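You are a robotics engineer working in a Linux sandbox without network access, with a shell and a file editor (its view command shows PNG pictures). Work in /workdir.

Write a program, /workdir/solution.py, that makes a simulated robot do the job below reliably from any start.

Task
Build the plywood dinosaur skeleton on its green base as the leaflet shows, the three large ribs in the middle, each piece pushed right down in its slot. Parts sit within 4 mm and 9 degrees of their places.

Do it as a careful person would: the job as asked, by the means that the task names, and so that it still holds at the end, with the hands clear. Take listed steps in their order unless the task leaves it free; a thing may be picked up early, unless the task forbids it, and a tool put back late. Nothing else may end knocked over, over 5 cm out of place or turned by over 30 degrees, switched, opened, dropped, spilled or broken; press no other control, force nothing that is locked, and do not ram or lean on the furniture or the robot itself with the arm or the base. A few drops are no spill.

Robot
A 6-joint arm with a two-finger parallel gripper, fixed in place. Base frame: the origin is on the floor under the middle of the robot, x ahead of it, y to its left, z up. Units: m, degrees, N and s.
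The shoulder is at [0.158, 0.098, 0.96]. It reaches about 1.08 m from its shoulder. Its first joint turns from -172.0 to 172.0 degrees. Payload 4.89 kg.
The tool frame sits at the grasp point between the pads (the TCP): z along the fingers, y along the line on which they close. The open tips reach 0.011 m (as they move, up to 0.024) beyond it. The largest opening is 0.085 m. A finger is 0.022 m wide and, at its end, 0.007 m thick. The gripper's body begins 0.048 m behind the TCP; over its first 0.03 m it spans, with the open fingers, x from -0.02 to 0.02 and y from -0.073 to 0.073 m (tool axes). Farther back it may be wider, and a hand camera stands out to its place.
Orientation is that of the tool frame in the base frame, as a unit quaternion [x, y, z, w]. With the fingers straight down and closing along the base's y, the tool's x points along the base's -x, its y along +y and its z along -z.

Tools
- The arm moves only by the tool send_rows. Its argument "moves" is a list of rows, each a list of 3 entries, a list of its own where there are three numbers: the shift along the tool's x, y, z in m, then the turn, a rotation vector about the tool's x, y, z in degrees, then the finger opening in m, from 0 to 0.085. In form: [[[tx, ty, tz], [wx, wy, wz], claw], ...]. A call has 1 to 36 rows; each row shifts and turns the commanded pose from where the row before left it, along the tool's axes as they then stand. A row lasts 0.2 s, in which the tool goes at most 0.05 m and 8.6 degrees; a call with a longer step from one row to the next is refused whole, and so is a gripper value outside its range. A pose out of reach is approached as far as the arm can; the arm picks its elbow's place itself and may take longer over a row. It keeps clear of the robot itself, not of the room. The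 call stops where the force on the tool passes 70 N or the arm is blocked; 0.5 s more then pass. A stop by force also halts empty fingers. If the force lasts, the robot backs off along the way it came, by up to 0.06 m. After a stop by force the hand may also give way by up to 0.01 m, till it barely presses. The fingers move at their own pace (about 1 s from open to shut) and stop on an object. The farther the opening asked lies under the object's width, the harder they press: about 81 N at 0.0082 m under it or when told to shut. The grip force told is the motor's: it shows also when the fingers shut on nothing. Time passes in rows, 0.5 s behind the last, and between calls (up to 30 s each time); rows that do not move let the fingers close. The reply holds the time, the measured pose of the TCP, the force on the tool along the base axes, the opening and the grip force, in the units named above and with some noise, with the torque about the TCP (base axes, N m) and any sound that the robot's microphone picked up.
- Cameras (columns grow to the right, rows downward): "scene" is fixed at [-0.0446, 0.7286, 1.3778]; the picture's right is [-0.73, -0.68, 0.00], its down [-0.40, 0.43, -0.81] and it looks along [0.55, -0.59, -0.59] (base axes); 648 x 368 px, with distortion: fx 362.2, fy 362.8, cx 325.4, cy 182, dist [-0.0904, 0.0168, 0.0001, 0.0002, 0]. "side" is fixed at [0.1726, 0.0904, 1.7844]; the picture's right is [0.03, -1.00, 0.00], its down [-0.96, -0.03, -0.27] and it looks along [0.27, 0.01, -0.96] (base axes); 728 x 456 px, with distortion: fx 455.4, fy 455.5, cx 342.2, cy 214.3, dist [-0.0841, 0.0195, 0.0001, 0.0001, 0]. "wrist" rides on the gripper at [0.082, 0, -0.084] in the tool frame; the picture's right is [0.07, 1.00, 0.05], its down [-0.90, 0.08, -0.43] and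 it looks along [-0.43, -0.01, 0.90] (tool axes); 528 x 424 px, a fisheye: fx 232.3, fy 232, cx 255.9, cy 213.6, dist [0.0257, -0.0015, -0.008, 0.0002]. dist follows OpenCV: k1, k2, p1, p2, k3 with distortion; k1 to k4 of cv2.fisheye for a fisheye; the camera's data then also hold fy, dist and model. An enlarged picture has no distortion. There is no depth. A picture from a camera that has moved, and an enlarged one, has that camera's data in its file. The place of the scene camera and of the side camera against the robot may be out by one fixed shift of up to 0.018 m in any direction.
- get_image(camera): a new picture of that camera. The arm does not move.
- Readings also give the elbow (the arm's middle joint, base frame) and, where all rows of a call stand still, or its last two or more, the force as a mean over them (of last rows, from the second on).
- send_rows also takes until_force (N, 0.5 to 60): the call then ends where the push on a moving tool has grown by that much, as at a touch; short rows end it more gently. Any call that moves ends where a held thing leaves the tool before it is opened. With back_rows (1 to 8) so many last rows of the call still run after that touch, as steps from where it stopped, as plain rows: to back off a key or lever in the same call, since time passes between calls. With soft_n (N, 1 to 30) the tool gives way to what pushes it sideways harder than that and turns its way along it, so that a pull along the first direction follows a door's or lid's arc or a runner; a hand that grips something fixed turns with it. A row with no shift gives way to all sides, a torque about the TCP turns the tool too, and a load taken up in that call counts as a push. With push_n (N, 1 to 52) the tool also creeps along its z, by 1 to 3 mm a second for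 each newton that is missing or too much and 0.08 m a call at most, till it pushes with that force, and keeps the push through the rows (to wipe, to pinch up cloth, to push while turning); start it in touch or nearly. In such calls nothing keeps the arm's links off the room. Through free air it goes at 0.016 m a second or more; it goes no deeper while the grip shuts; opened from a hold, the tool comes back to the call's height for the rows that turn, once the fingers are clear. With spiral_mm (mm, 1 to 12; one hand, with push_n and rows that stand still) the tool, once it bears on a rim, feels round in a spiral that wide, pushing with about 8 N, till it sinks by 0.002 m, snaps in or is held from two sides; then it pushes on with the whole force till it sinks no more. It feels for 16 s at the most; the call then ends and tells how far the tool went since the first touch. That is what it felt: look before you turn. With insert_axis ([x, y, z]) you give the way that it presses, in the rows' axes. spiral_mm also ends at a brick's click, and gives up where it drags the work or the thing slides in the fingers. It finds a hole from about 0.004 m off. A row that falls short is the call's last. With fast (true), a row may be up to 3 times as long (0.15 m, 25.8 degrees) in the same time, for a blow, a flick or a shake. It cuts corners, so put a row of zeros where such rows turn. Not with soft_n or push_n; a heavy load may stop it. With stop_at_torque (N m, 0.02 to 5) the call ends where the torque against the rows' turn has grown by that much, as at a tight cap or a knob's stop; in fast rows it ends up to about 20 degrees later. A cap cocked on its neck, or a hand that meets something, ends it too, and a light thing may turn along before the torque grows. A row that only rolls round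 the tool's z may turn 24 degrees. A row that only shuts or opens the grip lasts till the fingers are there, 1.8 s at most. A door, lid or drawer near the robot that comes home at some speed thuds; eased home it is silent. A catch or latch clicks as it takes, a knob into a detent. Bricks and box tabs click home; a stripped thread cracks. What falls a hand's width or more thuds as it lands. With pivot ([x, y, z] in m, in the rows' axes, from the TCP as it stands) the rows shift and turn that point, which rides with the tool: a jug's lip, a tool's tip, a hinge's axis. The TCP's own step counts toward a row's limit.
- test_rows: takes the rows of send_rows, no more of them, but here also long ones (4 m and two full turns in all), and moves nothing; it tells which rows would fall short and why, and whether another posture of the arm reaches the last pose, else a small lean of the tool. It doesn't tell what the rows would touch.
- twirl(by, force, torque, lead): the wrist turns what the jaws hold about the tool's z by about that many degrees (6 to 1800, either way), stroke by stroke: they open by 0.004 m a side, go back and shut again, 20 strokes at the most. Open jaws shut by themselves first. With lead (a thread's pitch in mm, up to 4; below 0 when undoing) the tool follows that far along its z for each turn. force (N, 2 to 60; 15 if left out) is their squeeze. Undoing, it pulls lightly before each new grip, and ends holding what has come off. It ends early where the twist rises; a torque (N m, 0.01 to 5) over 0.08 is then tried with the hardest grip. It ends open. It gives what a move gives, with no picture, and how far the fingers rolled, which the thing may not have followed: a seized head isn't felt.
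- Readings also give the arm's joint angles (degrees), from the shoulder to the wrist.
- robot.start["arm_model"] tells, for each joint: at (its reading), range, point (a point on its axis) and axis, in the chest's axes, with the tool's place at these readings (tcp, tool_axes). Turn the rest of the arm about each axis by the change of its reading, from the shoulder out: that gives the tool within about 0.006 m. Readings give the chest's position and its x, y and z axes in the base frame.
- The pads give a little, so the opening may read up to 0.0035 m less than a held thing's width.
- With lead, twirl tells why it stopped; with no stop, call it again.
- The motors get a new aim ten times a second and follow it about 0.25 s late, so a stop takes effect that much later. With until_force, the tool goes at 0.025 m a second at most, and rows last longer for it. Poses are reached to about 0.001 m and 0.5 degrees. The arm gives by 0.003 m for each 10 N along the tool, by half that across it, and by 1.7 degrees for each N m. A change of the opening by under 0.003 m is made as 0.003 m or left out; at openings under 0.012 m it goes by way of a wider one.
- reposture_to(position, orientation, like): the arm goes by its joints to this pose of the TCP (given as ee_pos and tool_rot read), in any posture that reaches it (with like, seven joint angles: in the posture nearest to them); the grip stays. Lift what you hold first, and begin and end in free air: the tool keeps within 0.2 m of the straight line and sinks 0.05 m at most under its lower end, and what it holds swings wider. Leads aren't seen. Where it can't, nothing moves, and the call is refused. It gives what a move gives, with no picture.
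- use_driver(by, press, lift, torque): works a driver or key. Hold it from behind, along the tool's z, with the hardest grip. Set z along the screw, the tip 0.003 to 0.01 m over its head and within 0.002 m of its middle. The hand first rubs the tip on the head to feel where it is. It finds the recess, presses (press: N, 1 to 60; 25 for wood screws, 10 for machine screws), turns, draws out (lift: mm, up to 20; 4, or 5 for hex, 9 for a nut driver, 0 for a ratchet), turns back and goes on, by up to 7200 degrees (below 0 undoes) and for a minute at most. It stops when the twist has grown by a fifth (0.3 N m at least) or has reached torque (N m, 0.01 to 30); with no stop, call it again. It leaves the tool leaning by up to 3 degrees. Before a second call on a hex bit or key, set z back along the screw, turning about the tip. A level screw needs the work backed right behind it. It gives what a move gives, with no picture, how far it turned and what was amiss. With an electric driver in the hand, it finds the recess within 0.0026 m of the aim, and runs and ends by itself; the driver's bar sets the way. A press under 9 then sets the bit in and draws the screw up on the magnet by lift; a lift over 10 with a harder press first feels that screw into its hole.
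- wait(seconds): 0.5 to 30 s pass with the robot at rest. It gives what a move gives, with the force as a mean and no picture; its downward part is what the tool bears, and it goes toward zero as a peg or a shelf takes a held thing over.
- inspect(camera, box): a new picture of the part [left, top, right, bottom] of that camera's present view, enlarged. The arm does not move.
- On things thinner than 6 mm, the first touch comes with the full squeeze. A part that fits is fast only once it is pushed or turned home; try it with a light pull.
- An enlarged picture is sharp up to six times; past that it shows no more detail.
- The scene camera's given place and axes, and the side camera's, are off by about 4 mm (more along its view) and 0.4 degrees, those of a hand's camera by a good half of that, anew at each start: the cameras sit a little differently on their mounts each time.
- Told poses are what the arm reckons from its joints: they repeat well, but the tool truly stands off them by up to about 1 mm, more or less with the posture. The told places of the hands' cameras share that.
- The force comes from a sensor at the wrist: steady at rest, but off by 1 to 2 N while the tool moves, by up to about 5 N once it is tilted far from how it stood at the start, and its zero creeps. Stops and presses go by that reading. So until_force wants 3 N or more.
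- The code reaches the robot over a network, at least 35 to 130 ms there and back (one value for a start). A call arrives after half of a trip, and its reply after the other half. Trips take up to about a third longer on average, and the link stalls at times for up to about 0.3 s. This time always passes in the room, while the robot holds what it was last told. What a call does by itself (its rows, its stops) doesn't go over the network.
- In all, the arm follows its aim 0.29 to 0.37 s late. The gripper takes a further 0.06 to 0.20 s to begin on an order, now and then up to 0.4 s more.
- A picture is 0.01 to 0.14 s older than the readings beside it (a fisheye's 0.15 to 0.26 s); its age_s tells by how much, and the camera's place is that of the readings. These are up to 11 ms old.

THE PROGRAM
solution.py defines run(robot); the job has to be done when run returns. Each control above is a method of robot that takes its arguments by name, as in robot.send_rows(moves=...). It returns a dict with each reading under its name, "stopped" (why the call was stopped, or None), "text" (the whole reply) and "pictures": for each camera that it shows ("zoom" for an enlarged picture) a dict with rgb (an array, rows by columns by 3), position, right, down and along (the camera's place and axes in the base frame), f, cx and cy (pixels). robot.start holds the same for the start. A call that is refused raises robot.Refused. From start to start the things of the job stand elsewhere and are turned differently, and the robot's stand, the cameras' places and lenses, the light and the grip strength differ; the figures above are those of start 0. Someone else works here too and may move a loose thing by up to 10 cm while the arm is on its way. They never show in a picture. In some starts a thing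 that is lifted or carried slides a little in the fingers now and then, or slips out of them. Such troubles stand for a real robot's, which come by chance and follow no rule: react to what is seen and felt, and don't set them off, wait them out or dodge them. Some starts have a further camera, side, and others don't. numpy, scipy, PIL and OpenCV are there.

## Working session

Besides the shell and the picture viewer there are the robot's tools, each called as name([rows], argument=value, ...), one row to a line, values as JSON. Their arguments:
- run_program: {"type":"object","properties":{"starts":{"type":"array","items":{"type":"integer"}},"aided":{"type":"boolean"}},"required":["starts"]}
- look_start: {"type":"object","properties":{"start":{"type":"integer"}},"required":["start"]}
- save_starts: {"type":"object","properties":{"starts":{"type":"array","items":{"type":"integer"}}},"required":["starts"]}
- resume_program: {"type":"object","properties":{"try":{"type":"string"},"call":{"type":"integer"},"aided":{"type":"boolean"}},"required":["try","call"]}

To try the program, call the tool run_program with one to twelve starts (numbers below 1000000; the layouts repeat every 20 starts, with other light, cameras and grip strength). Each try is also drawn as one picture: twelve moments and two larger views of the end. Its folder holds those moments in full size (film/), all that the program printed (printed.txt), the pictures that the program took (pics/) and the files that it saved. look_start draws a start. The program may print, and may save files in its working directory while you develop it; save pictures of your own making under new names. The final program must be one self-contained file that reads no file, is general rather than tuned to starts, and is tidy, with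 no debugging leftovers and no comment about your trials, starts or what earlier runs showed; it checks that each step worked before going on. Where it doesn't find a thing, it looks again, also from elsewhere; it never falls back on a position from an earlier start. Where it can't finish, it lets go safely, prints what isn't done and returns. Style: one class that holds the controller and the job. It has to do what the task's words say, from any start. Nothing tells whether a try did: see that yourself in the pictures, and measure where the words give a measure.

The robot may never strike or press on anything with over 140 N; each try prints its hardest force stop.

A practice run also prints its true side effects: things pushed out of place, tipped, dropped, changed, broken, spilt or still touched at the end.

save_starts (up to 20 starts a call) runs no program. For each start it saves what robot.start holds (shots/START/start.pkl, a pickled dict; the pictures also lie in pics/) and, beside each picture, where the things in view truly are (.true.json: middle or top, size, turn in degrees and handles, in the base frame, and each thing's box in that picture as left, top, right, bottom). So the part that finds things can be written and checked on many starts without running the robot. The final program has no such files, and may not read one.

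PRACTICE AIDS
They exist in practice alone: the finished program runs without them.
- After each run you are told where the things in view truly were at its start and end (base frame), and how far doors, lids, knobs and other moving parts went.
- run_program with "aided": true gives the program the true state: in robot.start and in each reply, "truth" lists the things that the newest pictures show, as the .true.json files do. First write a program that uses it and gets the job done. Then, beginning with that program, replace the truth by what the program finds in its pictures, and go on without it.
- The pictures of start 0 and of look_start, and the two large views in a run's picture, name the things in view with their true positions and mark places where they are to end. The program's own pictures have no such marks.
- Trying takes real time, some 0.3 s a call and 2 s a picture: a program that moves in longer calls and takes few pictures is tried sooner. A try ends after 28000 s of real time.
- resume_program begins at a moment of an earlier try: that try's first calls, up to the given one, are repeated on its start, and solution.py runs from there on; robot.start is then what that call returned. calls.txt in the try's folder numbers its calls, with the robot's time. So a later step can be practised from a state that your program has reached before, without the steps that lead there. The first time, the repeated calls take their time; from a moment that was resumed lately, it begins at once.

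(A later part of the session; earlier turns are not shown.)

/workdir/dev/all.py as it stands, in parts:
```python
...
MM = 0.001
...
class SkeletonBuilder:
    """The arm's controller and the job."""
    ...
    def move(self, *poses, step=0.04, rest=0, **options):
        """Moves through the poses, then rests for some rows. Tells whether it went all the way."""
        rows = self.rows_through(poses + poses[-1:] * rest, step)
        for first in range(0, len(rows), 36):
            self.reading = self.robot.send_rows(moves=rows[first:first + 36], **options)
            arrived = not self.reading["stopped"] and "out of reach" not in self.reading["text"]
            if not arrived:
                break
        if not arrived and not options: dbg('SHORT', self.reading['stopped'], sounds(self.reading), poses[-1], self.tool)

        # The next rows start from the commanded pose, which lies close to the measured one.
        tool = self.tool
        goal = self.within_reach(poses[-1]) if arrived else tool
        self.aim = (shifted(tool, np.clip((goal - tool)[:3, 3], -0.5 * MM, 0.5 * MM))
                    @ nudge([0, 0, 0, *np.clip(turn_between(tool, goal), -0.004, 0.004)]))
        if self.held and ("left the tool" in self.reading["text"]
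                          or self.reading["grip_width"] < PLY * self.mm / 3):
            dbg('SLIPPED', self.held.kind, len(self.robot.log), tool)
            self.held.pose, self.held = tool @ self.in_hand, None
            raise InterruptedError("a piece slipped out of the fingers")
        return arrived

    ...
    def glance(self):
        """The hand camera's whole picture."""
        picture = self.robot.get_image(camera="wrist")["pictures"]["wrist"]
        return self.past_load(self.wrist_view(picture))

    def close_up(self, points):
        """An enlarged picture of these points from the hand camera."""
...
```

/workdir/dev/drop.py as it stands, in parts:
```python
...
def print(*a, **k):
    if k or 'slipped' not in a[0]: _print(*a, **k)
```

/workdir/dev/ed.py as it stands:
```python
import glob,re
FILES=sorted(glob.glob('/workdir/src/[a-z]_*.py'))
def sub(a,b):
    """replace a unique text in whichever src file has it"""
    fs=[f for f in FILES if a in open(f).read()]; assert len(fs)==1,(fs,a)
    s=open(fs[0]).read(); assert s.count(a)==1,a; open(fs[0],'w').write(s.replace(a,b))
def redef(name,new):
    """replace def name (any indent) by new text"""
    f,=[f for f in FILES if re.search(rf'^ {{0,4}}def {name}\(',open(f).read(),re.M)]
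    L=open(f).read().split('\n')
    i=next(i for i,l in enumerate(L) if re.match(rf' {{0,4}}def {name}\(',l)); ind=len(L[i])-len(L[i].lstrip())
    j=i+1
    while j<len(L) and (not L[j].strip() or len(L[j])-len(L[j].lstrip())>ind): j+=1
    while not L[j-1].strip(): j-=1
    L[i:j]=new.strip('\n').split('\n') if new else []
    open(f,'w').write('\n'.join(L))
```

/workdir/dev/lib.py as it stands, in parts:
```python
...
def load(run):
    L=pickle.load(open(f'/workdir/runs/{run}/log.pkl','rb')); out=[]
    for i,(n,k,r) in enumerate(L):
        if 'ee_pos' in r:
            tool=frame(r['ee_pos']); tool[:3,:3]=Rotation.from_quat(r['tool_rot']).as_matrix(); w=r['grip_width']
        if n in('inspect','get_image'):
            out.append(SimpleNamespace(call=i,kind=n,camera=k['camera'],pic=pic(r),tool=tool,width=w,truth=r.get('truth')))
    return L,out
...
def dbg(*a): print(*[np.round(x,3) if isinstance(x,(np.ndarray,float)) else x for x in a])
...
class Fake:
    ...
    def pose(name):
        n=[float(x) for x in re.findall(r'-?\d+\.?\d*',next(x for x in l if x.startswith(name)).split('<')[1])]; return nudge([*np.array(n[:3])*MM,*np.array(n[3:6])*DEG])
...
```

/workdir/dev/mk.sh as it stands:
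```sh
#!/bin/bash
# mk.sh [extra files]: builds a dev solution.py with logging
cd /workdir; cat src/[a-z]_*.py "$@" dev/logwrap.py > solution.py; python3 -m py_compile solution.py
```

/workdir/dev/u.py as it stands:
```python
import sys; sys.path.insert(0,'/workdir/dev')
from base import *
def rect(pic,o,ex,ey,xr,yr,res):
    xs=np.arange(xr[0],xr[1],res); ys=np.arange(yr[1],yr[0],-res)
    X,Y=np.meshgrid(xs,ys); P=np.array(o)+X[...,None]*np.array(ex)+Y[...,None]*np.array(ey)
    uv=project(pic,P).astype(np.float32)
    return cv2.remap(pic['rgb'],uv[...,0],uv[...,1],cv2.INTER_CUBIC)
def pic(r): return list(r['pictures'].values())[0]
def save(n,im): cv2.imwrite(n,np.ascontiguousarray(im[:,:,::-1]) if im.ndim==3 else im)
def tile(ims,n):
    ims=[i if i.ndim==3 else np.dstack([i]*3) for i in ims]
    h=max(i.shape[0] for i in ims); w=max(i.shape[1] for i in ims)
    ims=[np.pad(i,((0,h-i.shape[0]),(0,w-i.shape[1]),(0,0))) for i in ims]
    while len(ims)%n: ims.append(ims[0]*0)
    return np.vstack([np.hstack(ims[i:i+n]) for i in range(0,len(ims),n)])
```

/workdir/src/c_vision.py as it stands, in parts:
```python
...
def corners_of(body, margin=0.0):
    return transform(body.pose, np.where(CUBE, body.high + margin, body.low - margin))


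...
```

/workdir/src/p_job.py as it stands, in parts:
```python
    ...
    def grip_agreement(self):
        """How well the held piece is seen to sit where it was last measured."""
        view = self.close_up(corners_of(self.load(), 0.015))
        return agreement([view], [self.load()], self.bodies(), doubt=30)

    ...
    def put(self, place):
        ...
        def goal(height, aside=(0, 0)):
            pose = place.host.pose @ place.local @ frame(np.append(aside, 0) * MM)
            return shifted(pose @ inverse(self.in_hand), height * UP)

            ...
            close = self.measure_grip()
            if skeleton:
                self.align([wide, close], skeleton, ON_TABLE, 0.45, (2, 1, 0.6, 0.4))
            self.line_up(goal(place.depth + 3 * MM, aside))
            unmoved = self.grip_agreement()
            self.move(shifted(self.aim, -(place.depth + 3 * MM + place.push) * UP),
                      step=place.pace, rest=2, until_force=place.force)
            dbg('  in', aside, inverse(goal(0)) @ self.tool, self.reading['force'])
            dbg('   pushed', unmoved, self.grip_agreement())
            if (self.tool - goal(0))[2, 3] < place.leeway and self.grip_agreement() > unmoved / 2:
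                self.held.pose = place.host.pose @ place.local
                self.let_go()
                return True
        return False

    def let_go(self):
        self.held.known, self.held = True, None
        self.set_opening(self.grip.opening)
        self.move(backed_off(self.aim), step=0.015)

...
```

View /workdir/runs/042_start134/film.png

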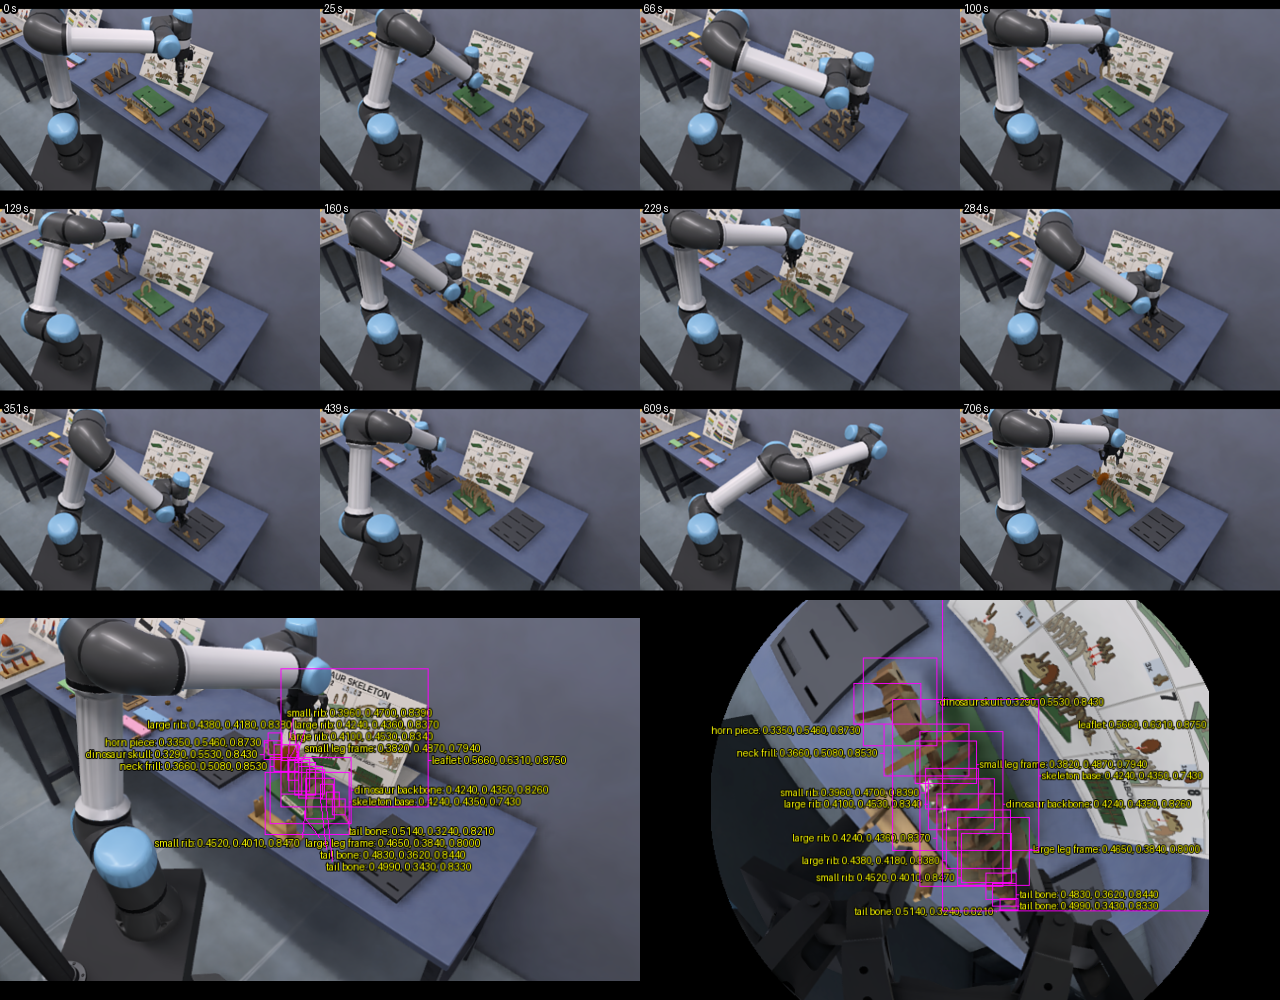

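```bash
cd /workdir && cat > dev/tp.py <<'E'
# tp.py run c0 c1 : tile pictures of a run without log
import glob,cv2,sys,numpy as np
r=sys.argv[1]
calls=[l.split() for l in open(f'/workdir/runs/{r}/calls.txt') if l[0].isdigit()]
pc=[int(c[0]) for c in calls if c[3] in('inspect','get_image')]
fs=sorted(f for f in glob.glob(f'/workdir/runs/{r}/pics/*.png') if not f.split('/')[-1].startswith('000'))
ims=[]
for c,f in zip(pc,fs):
    if int(sys.argv[2])<=c<=int(sys.argv[3]):
        im=cv2.imread(f); s=420/max(im.shape[:2]); im=cv2.resize(im,None,fx=s,fy=s,interpolation=cv2.INTER_AREA); print(c,f)
        o=np.zeros((420,420,3),np.uint8); o[:im.shape[0],:im.shape[1]]=im; cv2.putText(o,str(c),(5,20),0,0.6,(0,255,255),2); ims.append(o)
while len(ims)%3: ims.append(ims[0]*0)
cv2.imwrite('/workdir/dev/a.png',np.vstack([np.hstack(ims[i:i+3]) for i in range(0,len(ims),3)]))
E
grep -v test_rows runs/042_start134/calls.txt | awk '$1>=255 && $1<=420' | tr '\n' ';' | sed 's/ s / /g; s/send_rows/m/g; s/inspect/i/g'; echo; for s in runs/04[012]_start*; do echo $s $(awk '{print $4}' $s/calls.txt | sort | uniq -c | tr -s ' \n' ' '); done; python3 dev/tp.py 042_start134 268 303
```

```text
255 465.9 i;256 469.8 m;257 469.9 i;258 474.6 m;259 478.5 m;260 480.2 m;261 481.9 m;262 488.9 m;263 488.9 i;264 490.8 m;265 490.8 i;266 492.6 m;267 492.6 i;268 495.6 m;269 495.6 i;270 496.9 m;271 498.2 m;272 502.4 m;273 502.4 i;274 505.6 m;275 505.7 i;276 508.7 m;277 512.7 m;278 514.4 m;279 516.1 m;280 520.6 m;281 520.7 i;282 522.3 m;283 522.3 i;284 524.0 m;285 524.0 i;286 527.0 m;287 527.0 i;288 528.6 m;289 529.9 m;290 532.2 m;291 532.3 i;292 535.9 m;293 535.9 get_image;294 540.6 m;295 540.7 get_image;296 545.5 m;297 545.5 get_image;298 550.0 m;299 550.0 i;300 554.8 m;301 554.8 i;302 559.8 m;303 559.8 i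;304 564.6 m;305 564.6 i;306 569.4 m;307 569.4 i;308 574.2 m;309 574.2 i;388 595.4 m;389 599.3 m;390 601.0 m;391 604.3 m;392 609.2 m;393 609.3 i;394 611.5 m;395 611.5 i;396 613.0 m;397 613.0 i;398 615.3 m;399 615.4 i;400 616.9 m;401 618.2 m;402 623.6 m;403 623.6 get_image;404 628.4 m;405 628.4 get_image;406 633.4 m;407 633.4 get_image;408 636.5 m;409 636.6 i;410 641.4 m;411 641.4 i;412 646.2 m;413 646.2 i;418 657.8 m;419 659.3 m;420 663.2 m;
runs/040_start120 13 get_image 92 inspect 197 send_rows
runs/040_start121 13 get_image 92 inspect 201 send_rows
runs/040_start122 13 get_image 92 inspect 194 send_rows
runs/040_start123 13 get_image 98 inspect 206 send_rows
runs/040_start124 13 get_image 98 inspect 211 send_rows
runs/040_start125 22 get_image 105 inspect 236 send_rows 46 test_rows
runs/041_start126 19 get_image 102 inspect 226 send_rows 29 test_rows
runs/041_start127 13 get_image 92 inspect 198 send_rows
runs/041_start128 13 get_image 92 inspect 201 send_rows
runs/041_start129 22 get_image 105 inspect 234 send_rows 22 test_rows
runs/041_start130 13 get_image 92 inspect 197 send_rows
runs/041_start131 19 get_image 102 inspect 219 send_rows 56 test_rows
runs/041_start132 19 get_image 102 inspect 224 send_rows 24 test_rows
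runs/042_start133 13 get_image 98 inspect 207 send_rows
runs/042_start134 19 get_image 110 inspect 231 send_rows 82 test_rows
runs/042_start135 13 get_image 98 inspect 207 send_rows 78 test_rows
runs/042_start136 19 get_image 108 inspect 239 send_rows 34 test_rows
runs/042_start137 13 get_image 98 inspect 205 send_rows
runs/042_start138 13 get_image 92 inspect 191 send_rows
runs/042_start139 16 get_image 101 inspect 224 send_rows
269 /workdir/runs/042_start134/pics/310_zoom.png
273 /workdir/runs/042_start134/pics/314_zoom.png
275 /workdir/runs/042_start134/pics/316_zoom.png
281 /workdir/runs/042_start134/pics/323_zoom.png
283 /workdir/runs/042_start134/pics/325_zoom.png
285 /workdir/runs/042_start134/pics/327_zoom.png
287 /workdir/runs/042_start134/pics/329_zoom.png
291 /workdir/runs/042_start134/pics/333_zoom.png
293 /workdir/runs/042_start134/pics/335_wrist.png
295 /workdir/runs/042_start134/pics/337_wrist.png
297 /workdir/runs/042_start134/pics/340_wrist.png
299 /workdir/runs/042_start134/pics/342_zoom.png
301 /workdir/runs/042_start134/pics/344_zoom.png
303 /workdir/runs/042_start134/pics/346_zoom.png
```

View /workdir/dev/a.png

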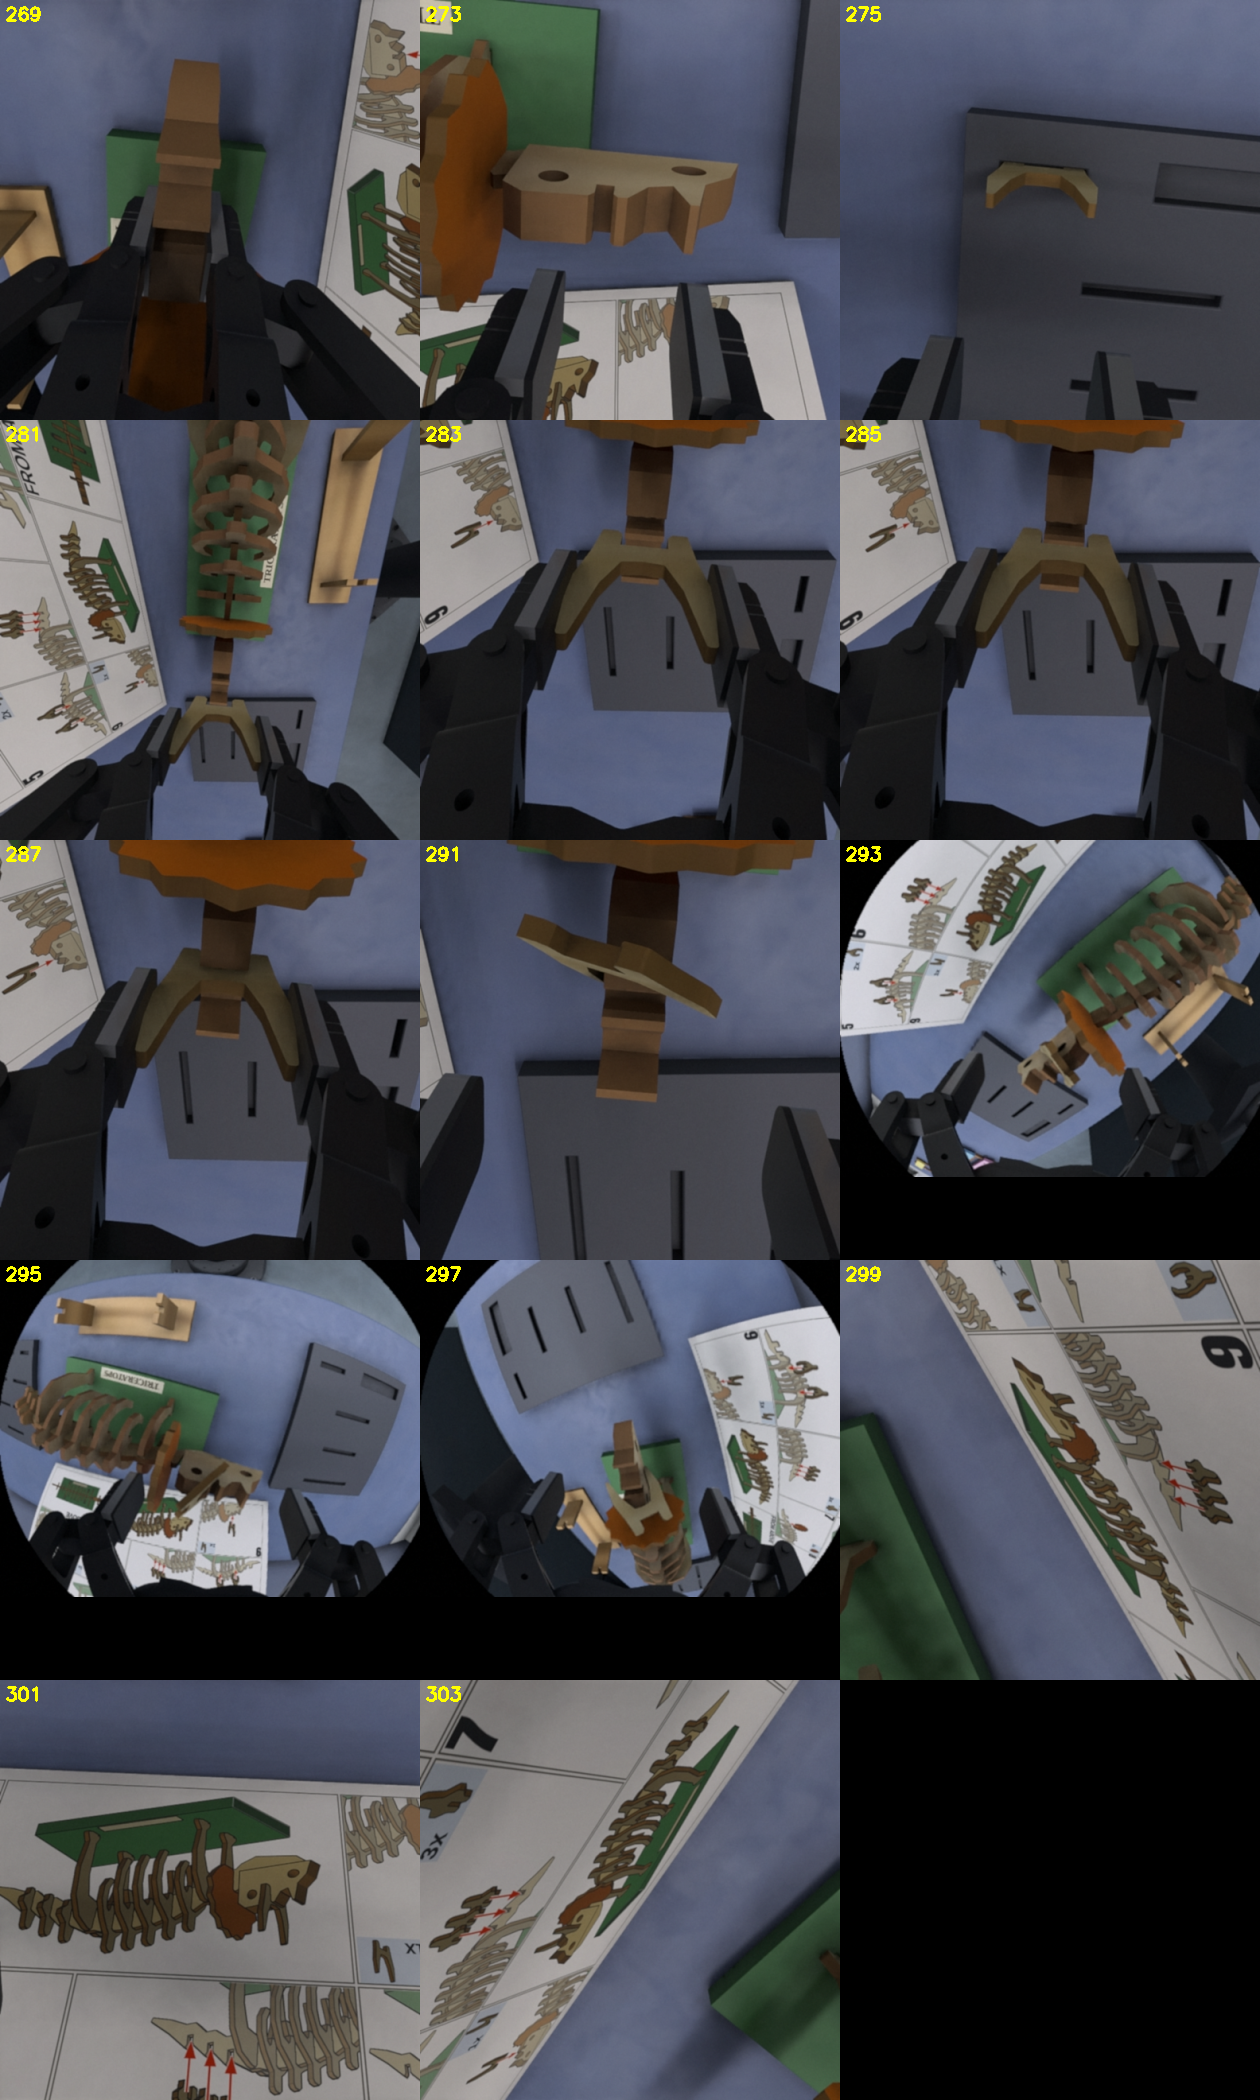

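```bash
cd /workdir && python3 - <<'E'
import cv2,glob,numpy as np
def L(f):
    im=cv2.imread(f); s=640/max(im.shape[:2]); im=cv2.resize(im,None,fx=s,fy=s,interpolation=cv2.INTER_AREA); o=np.zeros((640,640,3),np.uint8); o[:im.shape[0],:im.shape[1]]=im; return cv2.convertScaleAbs(cv2.resize(o[20:380,170:530],(640,640)),alpha=1.6)
a=sorted(glob.glob('runs/042_start134/pics/*.png')); b=sorted(glob.glob('runs/042_start133/pics/*.png'))
cv2.imwrite('dev/a.png',np.vstack([np.hstack([L('runs/042_start134/pics/327_zoom.png'),L('runs/042_start134/pics/329_zoom.png')]),np.hstack([L(b[-6]),L(b[-5])])]))
E
cp solution.py dev/final_v042.py; cp -r src dev/src_v042; cat dev/logwrap.py
```

```text
import pickle as _pk, traceback as _tb
class _Log:
    def __init__(s,r):
        s._r=r; s.start=r.start; s.Refused=r.Refused; s.log=[('start',{},r.start)]
    def __getattr__(s,n):
        f=getattr(s._r,n)
        def g(**k):
            rep=f(**k); s.log.append((n,k,rep)); return rep
        return g
_run=run
def run(robot):
    w=_Log(robot)
    try: _run(w)
    except Exception: _tb.print_exc(file=__import__('sys').stdout)
    finally: _pk.dump(w.log,open('log.pkl','wb'))
def dbg(*a):
    def f(x):
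        if isinstance(x,np.ndarray) and x.shape==(4,4):
            return '<'+' '.join(f'{v:.1f}' for v in x[:3,3]*1000)+' | '+' '.join(f'{v:.1f}' for v in Rotation.from_matrix(x[:3,:3]).as_rotvec(degrees=True))+'>'
        if isinstance(x,np.ndarray): return str(np.round(x,3).tolist())
        if isinstance(x,(float,np.floating)): return f'{x:.4g}'
        return str(x)
    print(*map(f,a),file=open('dbg.txt','a'))
def sounds(r): return [l for l in r['text'].split('\n') if not l.startswith(('time','ee_pos','tool_rot','force','torque','grip_w','grasp_f','joint','elbow','chest','stopped'))]
def tr(self, piece):
    r = self.robot.log[-1][2]
    c = middle_of(piece)
    for t in r.get('truth') or []:
        if t['name'].endswith(piece.kind) and length(c - t['centre']) < 0.015:
            dbg('      truth', (t['centre'] - c) @ piece.pose[:3, :3] * 1000, t['tilt'], np.arccos(piece.pose[2, 2]) / DEG)
def describe(B,p,c):
    g=c.grip
    return f"{'seat' if c.place.host is B.base else 'up' if c.pose[2,2]>.9 else 'flat'} w{g.width*1e3:.0f} at{(g.point[::2]*1e3).round().astype(int)} l{np.arccos(min(-(p.pose@g.pose)[2,2],1))/DEG:.0f}/{np.arccos(min(-(c.pose@g.pose)[2,2],1))/DEG:.0f} f{g.flaw:.1f} c{c.cost:.0f}"
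_states=[]
def _snap(name):
    f=getattr(SkeletonBuilder,name)
    def g(self,piece,*a):
        if piece.group=='loose' or name=='search':
            _states.append((len(self.robot.log),name,[b is piece for b in self.kit].index(True),_pk.dumps({k:v for k,v in vars(self).items() if k not in('robot','lens','reading')}|{'reading':{k:v for k,v in self.reading.items() if k!='pictures'}})))
            _pk.dump(_states,open('states.pkl','wb'))
        return f(self,piece,*a)
    setattr(SkeletonBuilder,name,g)
_snap('search'); _snap('plan')
```

View /workdir/dev/a.png

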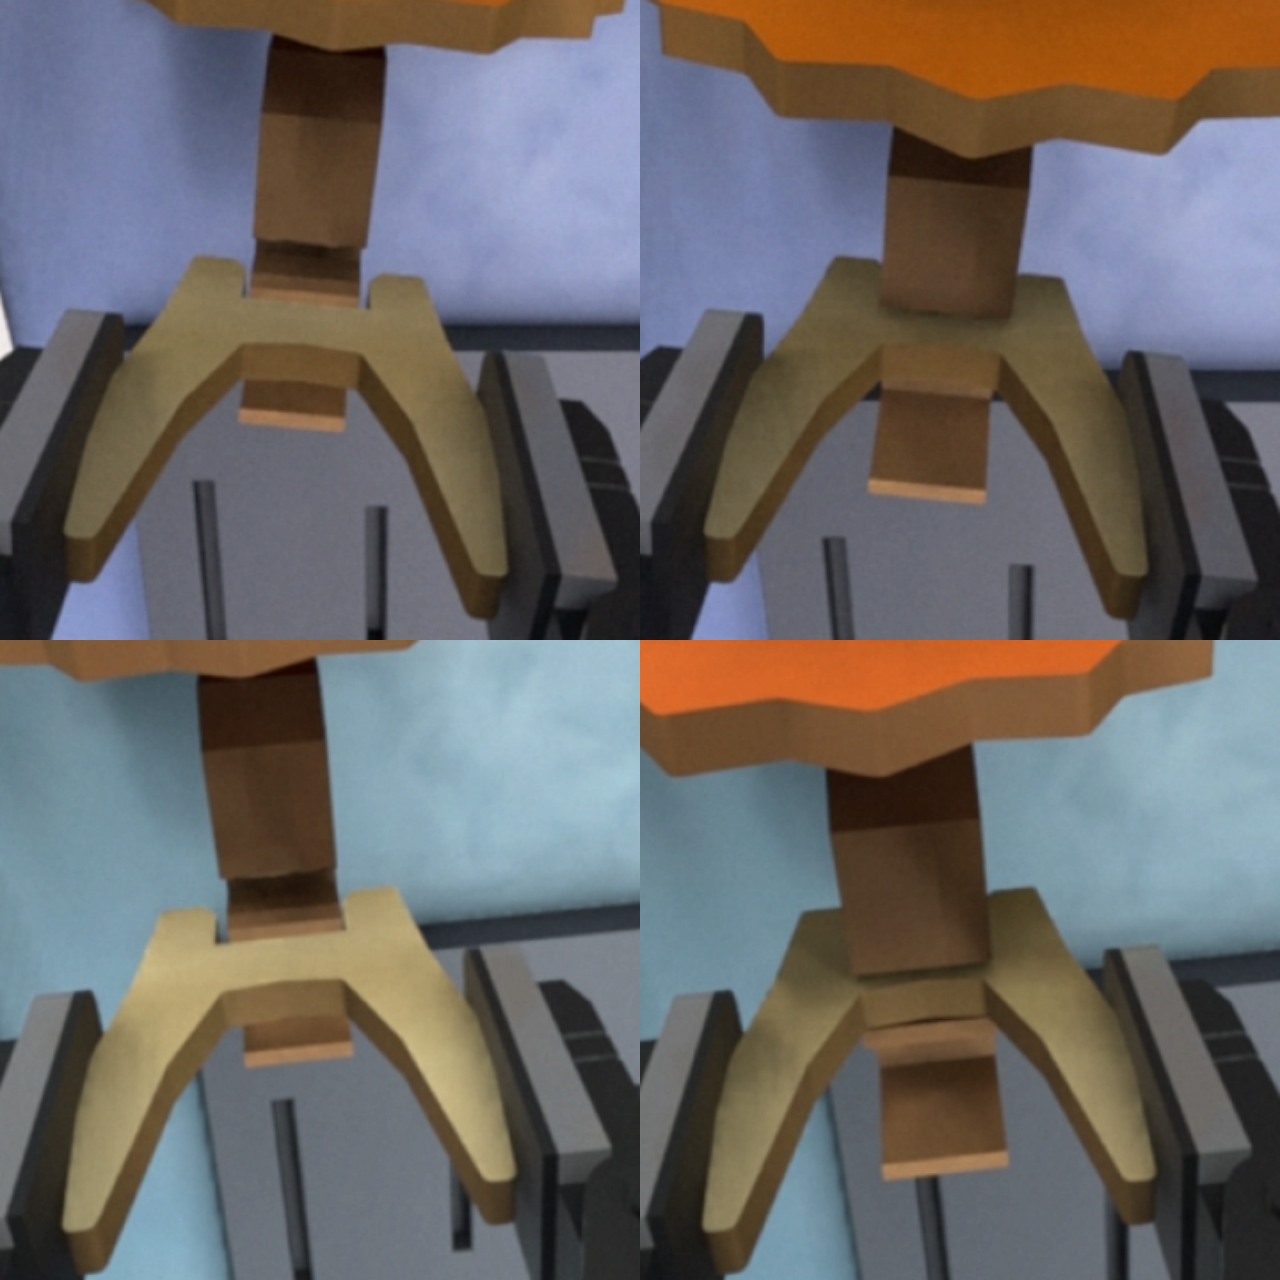

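```bash
cd /workdir && cd dev && python3 - <<'E'
from ed import *
sub("""                self.let_go()
                return True
        return False
""","""                self.let_go()
                return True
            self.move(goal(place.depth + 3 * MM, aside), step=place.pace)
        return False
""")
sub("""            dbg('   pushed', unmoved, self.grip_agreement())
""","")
E
cat > jam.py <<'E'

_P0=PROBES; _put=SkeletonBuilder.put; _ga=SkeletonBuilder.grip_agreement; _mv=SkeletonBuilder.move; _J={'place':None}; _cases=[]
def _put2(self,place):
    global PROBES
    far=place.host is self.base and abs(place.local[0,3])>0.08
    bad=[(0,1.8),(0,-1.8),(0,3.5),(1.8,0)]
    PROBES=tuple(bad)*far+_P0
    _J.update(place=place if far else None,n=0,pushed=False)
    try: return _put(self,place)
    finally: _J['place']=None
def _mv2(self,*p,**k):
    r=_mv(self,*p,**k)
    if _J['place'] and 'until_force' in k:
        place=_J['place']; _J['pushed']=True; _J['n']+=1
        v=self.close_up(corners_of(self.load(),0.015)); rep=self.robot.log[-1][2]
        seat=place.host.pose@place.local
        _cases.append(dict(call=len(self.robot.log)-1,aside=PROBES[_J['n']-1],local=place.local,high=(self.load().pose-seat)[2,3],force=self.reading['force'],truth=rep.get('truth'),pic=rep['pictures']['zoom'],
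            state=_pk.dumps({k:v for k,v in vars(self).items() if k not in('robot','lens','reading')}|{'reading':{k:v for k,v in self.reading.items() if k!='pictures'}})))
        _pk.dump(_cases[-1],open(f'jam{len(_cases):02d}.pkl','wb'))
    return r
def _ga2(self):
    if _J['place'] and _J['pushed']:
        _J['pushed']=False
        if _J['n']<=4: return 0
    return _ga(self)
SkeletonBuilder.put=_put2; SkeletonBuilder.move=_mv2; SkeletonBuilder.grip_agreement=_ga2
E
cd .. && dev/mk.sh dev/jam.py && sed -n 1,80p dev/lib.py
```

```text
import glob,pickle,json,sys,time
exec(compile(''.join(open(f).read() for f in sorted(glob.glob('/workdir/src/[a-z]_*.py'))),'/workdir/dev/all.py','exec'))
open('/workdir/dev/all.py','w').write(''.join(open(f).read() for f in sorted(glob.glob('/workdir/src/[a-z]_*.py'))))
from u import save,tile,pic
KS=np.array([0.9828,0.9564,0.972,0.9781,1.0674,1.111,1.0372,1.0826,1.0534,1.0493,0.9664,0.953,0.9769,1.0789,1.0379,1.1021,1.0652,1.094,0.9885,1.0024])/1.029
def draw(view,bodies,others=(),z=1):
    im=np.clip(view.rgb,0,255).astype(np.uint8); im=cv2.resize(im,None,fx=z,fy=z)
    for b in bodies:
        e=edge_points(view,b,list(bodies)+list(others))
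        for p,c in zip(e.pixels,e.clear):
            q=(p+0.5)*z-0.5
            cv2.circle(im,(int(q[0]*16),int(q[1]*16)),10,(0,255,0) if c else (0,255,255),-1,cv2.LINE_AA,4)
    return im
def load(run):
    L=pickle.load(open(f'/workdir/runs/{run}/log.pkl','rb')); out=[]
    for i,(n,k,r) in enumerate(L):
        if 'ee_pos' in r:
            tool=frame(r['ee_pos']); tool[:3,:3]=Rotation.from_quat(r['tool_rot']).as_matrix(); w=r['grip_width']
        if n in('inspect','get_image'):
            out.append(SimpleNamespace(call=i,kind=n,camera=k['camera'],pic=pic(r),tool=tool,width=w,truth=r.get('truth')))
    return L,out
def V(o,corr=np.eye(4),paper=0.0):
    v=view_of(o.pic,corr,hand_boxes(o.tool,o.width,MM)[:-1],paper); v.tool=o.tool; return v
def truth(s):
    T={}
    for c in('scene','wrist','side'):
        for t in json.load(open(f'/workdir/shots/{s%20}/pics/000_{c}.true.json'))['things']: T[(t['name'],tuple(t['centre']))]=t
    return list(T.values())
def six(T): return np.r_[T[:3,3]*1000,Rotation.from_matrix(T[:3,:3]).as_rotvec(degrees=True)].round(2)
np.set_printoptions(suppress=True,linewidth=200)

def true_bodies(s,things=None):
    k=KS[s%20]*MM; out=[]
    for t in things or truth(s):
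        kind=t['name'].replace('dinosaur ','')
        if kind in GRIPS: b=prism(outline_of(kind)*k,(SKULL_THICKNESS if kind=='skull' else PLY)*k,np.eye(4),'wood')
        elif kind in('leg holder','rib holder'): b=block(np.array([200,230,16])*k,np.eye(4),'black')
        elif kind=='skeleton base': b=block(np.array(BASE)*k,np.eye(4),'green')
        else: continue
        b.kind=kind; b.pose=frame(t['centre'],(t['yaw']+180)*DEG)@frame(-b.middle); out.append(b)
    return out
def union(obs,s=None):
    T={}
    for t in [t for o in obs for t in o.truth or []]+(truth(s) if s is not None else []):
        if not any(u['name']==t['name'] and length(np.subtract(u['centre'],t['centre']))<0.01 for u in T.values()): T[len(T)]=t
    return list(T.values())
def dbg(*a): print(*[np.round(x,3) if isinstance(x,(np.ndarray,float)) else x for x in a])
def calib(run):
    import re
    l=open(f'/workdir/runs/{run}/dbg.txt').read().split('\n')
    n=[float(x) for x in re.findall(r'-?\d+\.?\d*',next(x for x in l if x.startswith('base')))]
    return SimpleNamespace(base=frame(np.array(n[:3])*MM,n[5]*DEG),k=n[6],corr=nudge([*np.array(n[7:10])*MM,*np.array(n[10:13])*DEG]),paper=float(next(x for x in l if x.startswith('leaflet')).split()[-1]))
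class Fake:
    Refused=KeyError
    def __init__(s,start): s.start=start; s.log=[]
    def test_rows(s,**k): return {'text':''}
def fake(run):
    """builder with the kit as surveyed in a run"""
    import re
    s=int(run.split('start')[1]); c=calib(run); l=open(f'/workdir/runs/{run}/dbg.txt').read().split('\n')
    def pose(name):
        n=[float(x) for x in re.findall(r'-?\d+\.?\d*',next(x for x in l if x.startswith(name)).split('<')[1])]; return nudge([*np.array(n[:3])*MM,*np.array(n[3:6])*DEG])
    B=SkeletonBuilder(Fake(pickle.load(open(f'/workdir/shots/{s%40}/start.pkl','rb')))); B.mm=c.k*MM; B.paper=c.paper; B.correction=c.corr
    B.base=block(np.array(BASE)*B.mm,c.base,'green'); B.site=B.site_at(B.base.pose[:3,3]); B.draw_kit()
    for g in HOLDERS:
        for b in B.members(g): b.pose=pose(g)@b.drawn; b.known=True
    w=float(next(x for x in l if x.startswith('leaflet')).split()[1]); B.leaflet=prism(np.array(LEAFLET)*w,w,pose('leaflet'),'white')
    return B
def describe(B,p,c):
    g=c.grip
    return f"{'seat' if c.place.host is B.base else 'up' if c.pose[2,2]>.9 else 'flat'} w{g.width*1e3:.0f} at{(g.point[::2]*1e3).round().astype(int)} l{np.arccos(min(-(p.pose@g.pose)[2,2],1))/DEG:.0f}/{np.arccos(min(-(c.pose@g.pose)[2,2],1))/DEG:.0f} f{g.flaw:.1f} c{c.cost:.0f}"
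def state(run,call,name=None):
    """builder and piece at the last search/plan at or before call"""
    S=[s for s in pickle.load(open(f'/workdir/runs/{run}/states.pkl','rb')) if s[0]<=call and name in(None,s[1])][-1]
    B=SkeletonBuilder(Fake(pickle.load(open(f'/workdir/shots/{int(run.split("start")[1])%40}/start.pkl','rb')))); vars(B).update(pickle.loads(S[3]))
    return B,B.kit[S[2]]
```

run_program(starts=[134,0,2], aided=true)

```text
start 134: the program ran to its end; ended at 113 s after 53 calls; force stops 0; side effects: none; picture: runs/043_start134/film.png
truly, at the start (base frame, m): small leg frame middle [0.181, 0.674, 0.796], turned 136.0 degrees; large leg frame middle [0.224, 0.718, 0.801], turned 136.0 degrees; large rib middle [0.65, 0.266, 0.789], turned 133.0 degrees; large rib middle [0.716, 0.194, 0.789], turned 133.0 degrees; large rib middle [0.727, 0.271, 0.789], turned 133.0 degrees; small rib middle [0.606, 0.224, 0.779], turned 133.0 degrees; small rib middle [0.671, 0.153, 0.779], turned 133.0 degrees; tail bone middle [0.549, 0.197, 0.763], turned 133.0 degrees; tail bone middle [0.594, 0.148, 0.763], turned 133.0 degrees; tail bone middle [0.639, 0.099, 0.763], turned 133.0 degrees; neck frill middle [0.139, 0.631, 0.781], turned 136.0 degrees; horn piece middle [0.141, 0.544, 0.769], turned 136.0 degrees; dinosaur skull middle [0.079, 0.519, 0.758], turned 129.0 degrees; dinosaur backbone middle [0.337, 0.327, 0.786], turned -45.0 degrees; rib holder middle [0.661, 0.209, 0.743], turned -47.0 degrees; backbone holder middle [0.336, 0.327, 0.776], turned -45.0 degrees
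truly, at the end (base frame, m): small leg frame middle [0.767, 0.387, 0.789], turned 180.0 degrees; large leg frame middle [0.224, 0.718, 0.801], turned 136.0 degrees; large rib middle [0.65, 0.266, 0.789], turned 133.0 degrees; large rib middle [0.716, 0.194, 0.789], turned 133.0 degrees; large rib middle [0.727, 0.271, 0.789], turned 133.0 degrees; small rib middle [0.606, 0.224, 0.779], turned 133.0 degrees; small rib middle [0.671, 0.153, 0.779], turned 133.0 degrees; tail bone middle [0.549, 0.197, 0.763], turned 133.0 degrees; tail bone middle [0.594, 0.148, 0.763], turned 133.0 degrees; tail bone middle [0.639, 0.099, 0.763], turned 133.0 degrees; neck frill middle [0.139, 0.631, 0.781], turned 136.0 degrees; horn piece middle [0.141, 0.544, 0.769], turned 136.0 degrees; dinosaur skull middle [0.079, 0.519, 0.758], turned 129.0 degrees; dinosaur backbone middle [0.337, 0.327, 0.786], turned -45.0 degrees; rib holder middle [0.661, 0.209, 0.743], turned -47.0 degrees; leaflet middle [0.566, 0.631, 0.875], turned -41.0 degrees
Traceback (most recent call last):
  File "solution.py", line 1803, in run
    try: _run(w)
         ~~~~^^^
  File "solution.py", line 1763, in run
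    SkeletonBuilder(robot).build()
    ~~~~~~~~~~~~~~~~~~~~~~~~~~~~^^
  File "solution.py", line 1750, in build
    self.add(*STEPS[len(self.built)])
    ~~~~~~~~^^^^^^^^^^^^^^^^^^^^^^^^^
  File "solution.py", line 1723, in add
    seat = self.bring(piece, self.seats(kind, x, z, turn))
  File "solution.py", line 1676, in bring
    set_down = self.put(way.place)
  File "solution.py", line 1770, in _put2
    PROBES=tuple(bad)*far+_P0
           ~~~~~~~~~~^~~~
TypeError: can't multiply sequence by non-int of type 'numpy.bool'

start 0: the program ran to its end; ended at 119 s after 54 calls; force stops 0; side effects: none; picture: runs/043_start0/film.png
truly, at the start (base frame, m): small leg frame middle [0.291, 0.475, 0.796], turned 118.0 degrees; large leg frame middle [0.341, 0.502, 0.801], turned 118.0 degrees; large rib middle [0.677, -0.018, 0.79], turned 130.0 degrees; large rib middle [0.736, -0.089, 0.79], turned 130.0 degrees; large rib middle [0.751, -0.017, 0.79], turned 130.0 degrees; small rib middle [0.633, -0.055, 0.78], turned 130.0 degrees; small rib middle [0.692, -0.125, 0.78], turned 130.0 degrees; tail bone middle [0.578, -0.078, 0.764], turned 130.0 degrees; tail bone middle [0.618, -0.127, 0.764], turned 130.0 degrees; tail bone middle [0.659, -0.175, 0.764], turned 130.0 degrees; neck frill middle [0.24, 0.448, 0.782], turned 118.0 degrees; horn piece middle [0.218, 0.368, 0.771], turned 118.0 degrees; dinosaur skull middle [0.437, 0.553, 0.76], turned -90.0 degrees; dinosaur backbone middle [0.359, 0.172, 0.786], turned -53.0 degrees; rib holder middle [0.684, -0.072, 0.745], turned -50.0 degrees
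truly, at the end (base frame, m): small leg frame middle [0.804, 0.105, 0.79], turned -165.0 degrees; large leg frame middle [0.341, 0.502, 0.801], turned 118.0 degrees; large rib middle [0.677, -0.018, 0.79], turned 130.0 degrees; large rib middle [0.736, -0.089, 0.79], turned 130.0 degrees; large rib middle [0.751, -0.017, 0.79], turned 130.0 degrees; small rib middle [0.633, -0.055, 0.78], turned 130.0 degrees; small rib middle [0.692, -0.125, 0.78], turned 130.0 degrees; tail bone middle [0.578, -0.078, 0.764], turned 130.0 degrees; tail bone middle [0.618, -0.127, 0.764], turned 130.0 degrees; tail bone middle [0.659, -0.175, 0.764], turned 130.0 degrees; neck frill middle [0.24, 0.448, 0.782], turned 118.0 degrees; horn piece middle [0.218, 0.368, 0.771], turned 118.0 degrees; dinosaur skull middle [0.437, 0.553, 0.76], turned -90.0 degrees; dinosaur backbone middle [0.359, 0.172, 0.786], turned -53.0 degrees; rib holder middle [0.684, -0.072, 0.745], turned -50.0 degrees; leaflet middle [0.695, 0.39, 0.865], turned -60.0 degrees
Traceback (most recent call last):
  File "solution.py", line 1803, in run
    try: _run(w)
         ~~~~^^^
  File "solution.py", line 1763, in run
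    SkeletonBuilder(robot).build()
    ~~~~~~~~~~~~~~~~~~~~~~~~~~~~^^
  File "solution.py", line 1750, in build
    self.add(*STEPS[len(self.built)])
    ~~~~~~~~^^^^^^^^^^^^^^^^^^^^^^^^^
  File "solution.py", line 1723, in add
    seat = self.bring(piece, self.seats(kind, x, z, turn))
  File "solution.py", line 1676, in bring
    set_down = self.put(way.place)
  File "solution.py", line 1770, in _put2
    PROBES=tuple(bad)*far+_P0
           ~~~~~~~~~~^~~~
TypeError: can't multiply sequence by non-int of type 'numpy.bool'

start 2: the program ran to its end; ended at 116 s after 55 calls; force stops 0; side effects: none; picture: runs/043_start2/film.png
truly, at the start (base frame, m): small leg frame middle [0.257, 0.614, 0.795], turned 135.0 degrees; large leg frame middle [0.297, 0.654, 0.8], turned 135.0 degrees; large rib middle [0.647, 0.156, 0.789], turned 118.0 degrees; large rib middle [0.689, 0.076, 0.789], turned 118.0 degrees; large rib middle [0.718, 0.142, 0.789], turned 118.0 degrees; small rib middle [0.597, 0.13, 0.78], turned 118.0 degrees; small rib middle [0.639, 0.049, 0.78], turned 118.0 degrees; tail bone middle [0.539, 0.118, 0.764], turned 118.0 degrees; tail bone middle [0.568, 0.063, 0.764], turned 118.0 degrees; tail bone middle [0.597, 0.008, 0.764], turned 118.0 degrees; neck frill middle [0.217, 0.574, 0.781], turned 135.0 degrees; horn piece middle [0.218, 0.493, 0.77], turned 135.0 degrees; dinosaur skull middle [0.092, 0.523, 0.76], turned 134.0 degrees; dinosaur backbone middle [0.347, 0.246, 0.786], turned -61.0 degrees; skeleton base middle [0.439, 0.359, 0.745], turned -67.0 degrees; leaflet middle [0.621, 0.518, 0.879], turned -52.0 degrees
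truly, at the end (base frame, m): small leg frame middle [0.766, 0.249, 0.789], turned -150.0 degrees; large leg frame middle [0.297, 0.654, 0.8], turned 135.0 degrees; large rib middle [0.647, 0.156, 0.789], turned 118.0 degrees; large rib middle [0.689, 0.076, 0.789], turned 118.0 degrees; large rib middle [0.718, 0.142, 0.789], turned 118.0 degrees; small rib middle [0.597, 0.13, 0.78], turned 118.0 degrees; small rib middle [0.639, 0.049, 0.78], turned 118.0 degrees; tail bone middle [0.539, 0.118, 0.764], turned 118.0 degrees; tail bone middle [0.568, 0.063, 0.764], turned 118.0 degrees; tail bone middle [0.597, 0.008, 0.764], turned 118.0 degrees; neck frill middle [0.217, 0.574, 0.781], turned 135.0 degrees; horn piece middle [0.218, 0.493, 0.77], turned 135.0 degrees; dinosaur skull middle [0.092, 0.523, 0.76], turned 134.0 degrees; dinosaur backbone middle [0.347, 0.246, 0.786], turned -61.0 degrees; rib holder middle [0.643, 0.103, 0.745], turned -62.0 degrees; leaflet middle [0.621, 0.518, 0.879], turned -52.0 degrees
Traceback (most recent call last):
  File "solution.py", line 1803, in run
    try: _run(w)
         ~~~~^^^
  File "solution.py", line 1763, in run
    SkeletonBuilder(robot).build()
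    ~~~~~~~~~~~~~~~~~~~~~~~~~~~~^^
  File "solution.py", line 1750, in build
    self.add(*STEPS[len(self.built)])
    ~~~~~~~~^^^^^^^^^^^^^^^^^^^^^^^^^
  File "solution.py", line 1723, in add
    seat = self.bring(piece, self.seats(kind, x, z, turn))
  File "solution.py", line 1676, in bring
    set_down = self.put(way.place)
  File "solution.py", line 1770, in _put2
    PROBES=tuple(bad)*far+_P0
           ~~~~~~~~~~^~~~
TypeError: can't multiply sequence by non-int of type 'numpy.bool'
```

```bash
cd /workdir && sed -i 's/tuple(bad)\*far/tuple(bad)*int(far)/' dev/jam.py && dev/mk.sh dev/jam.py && echo ok
```

```text
ok
```

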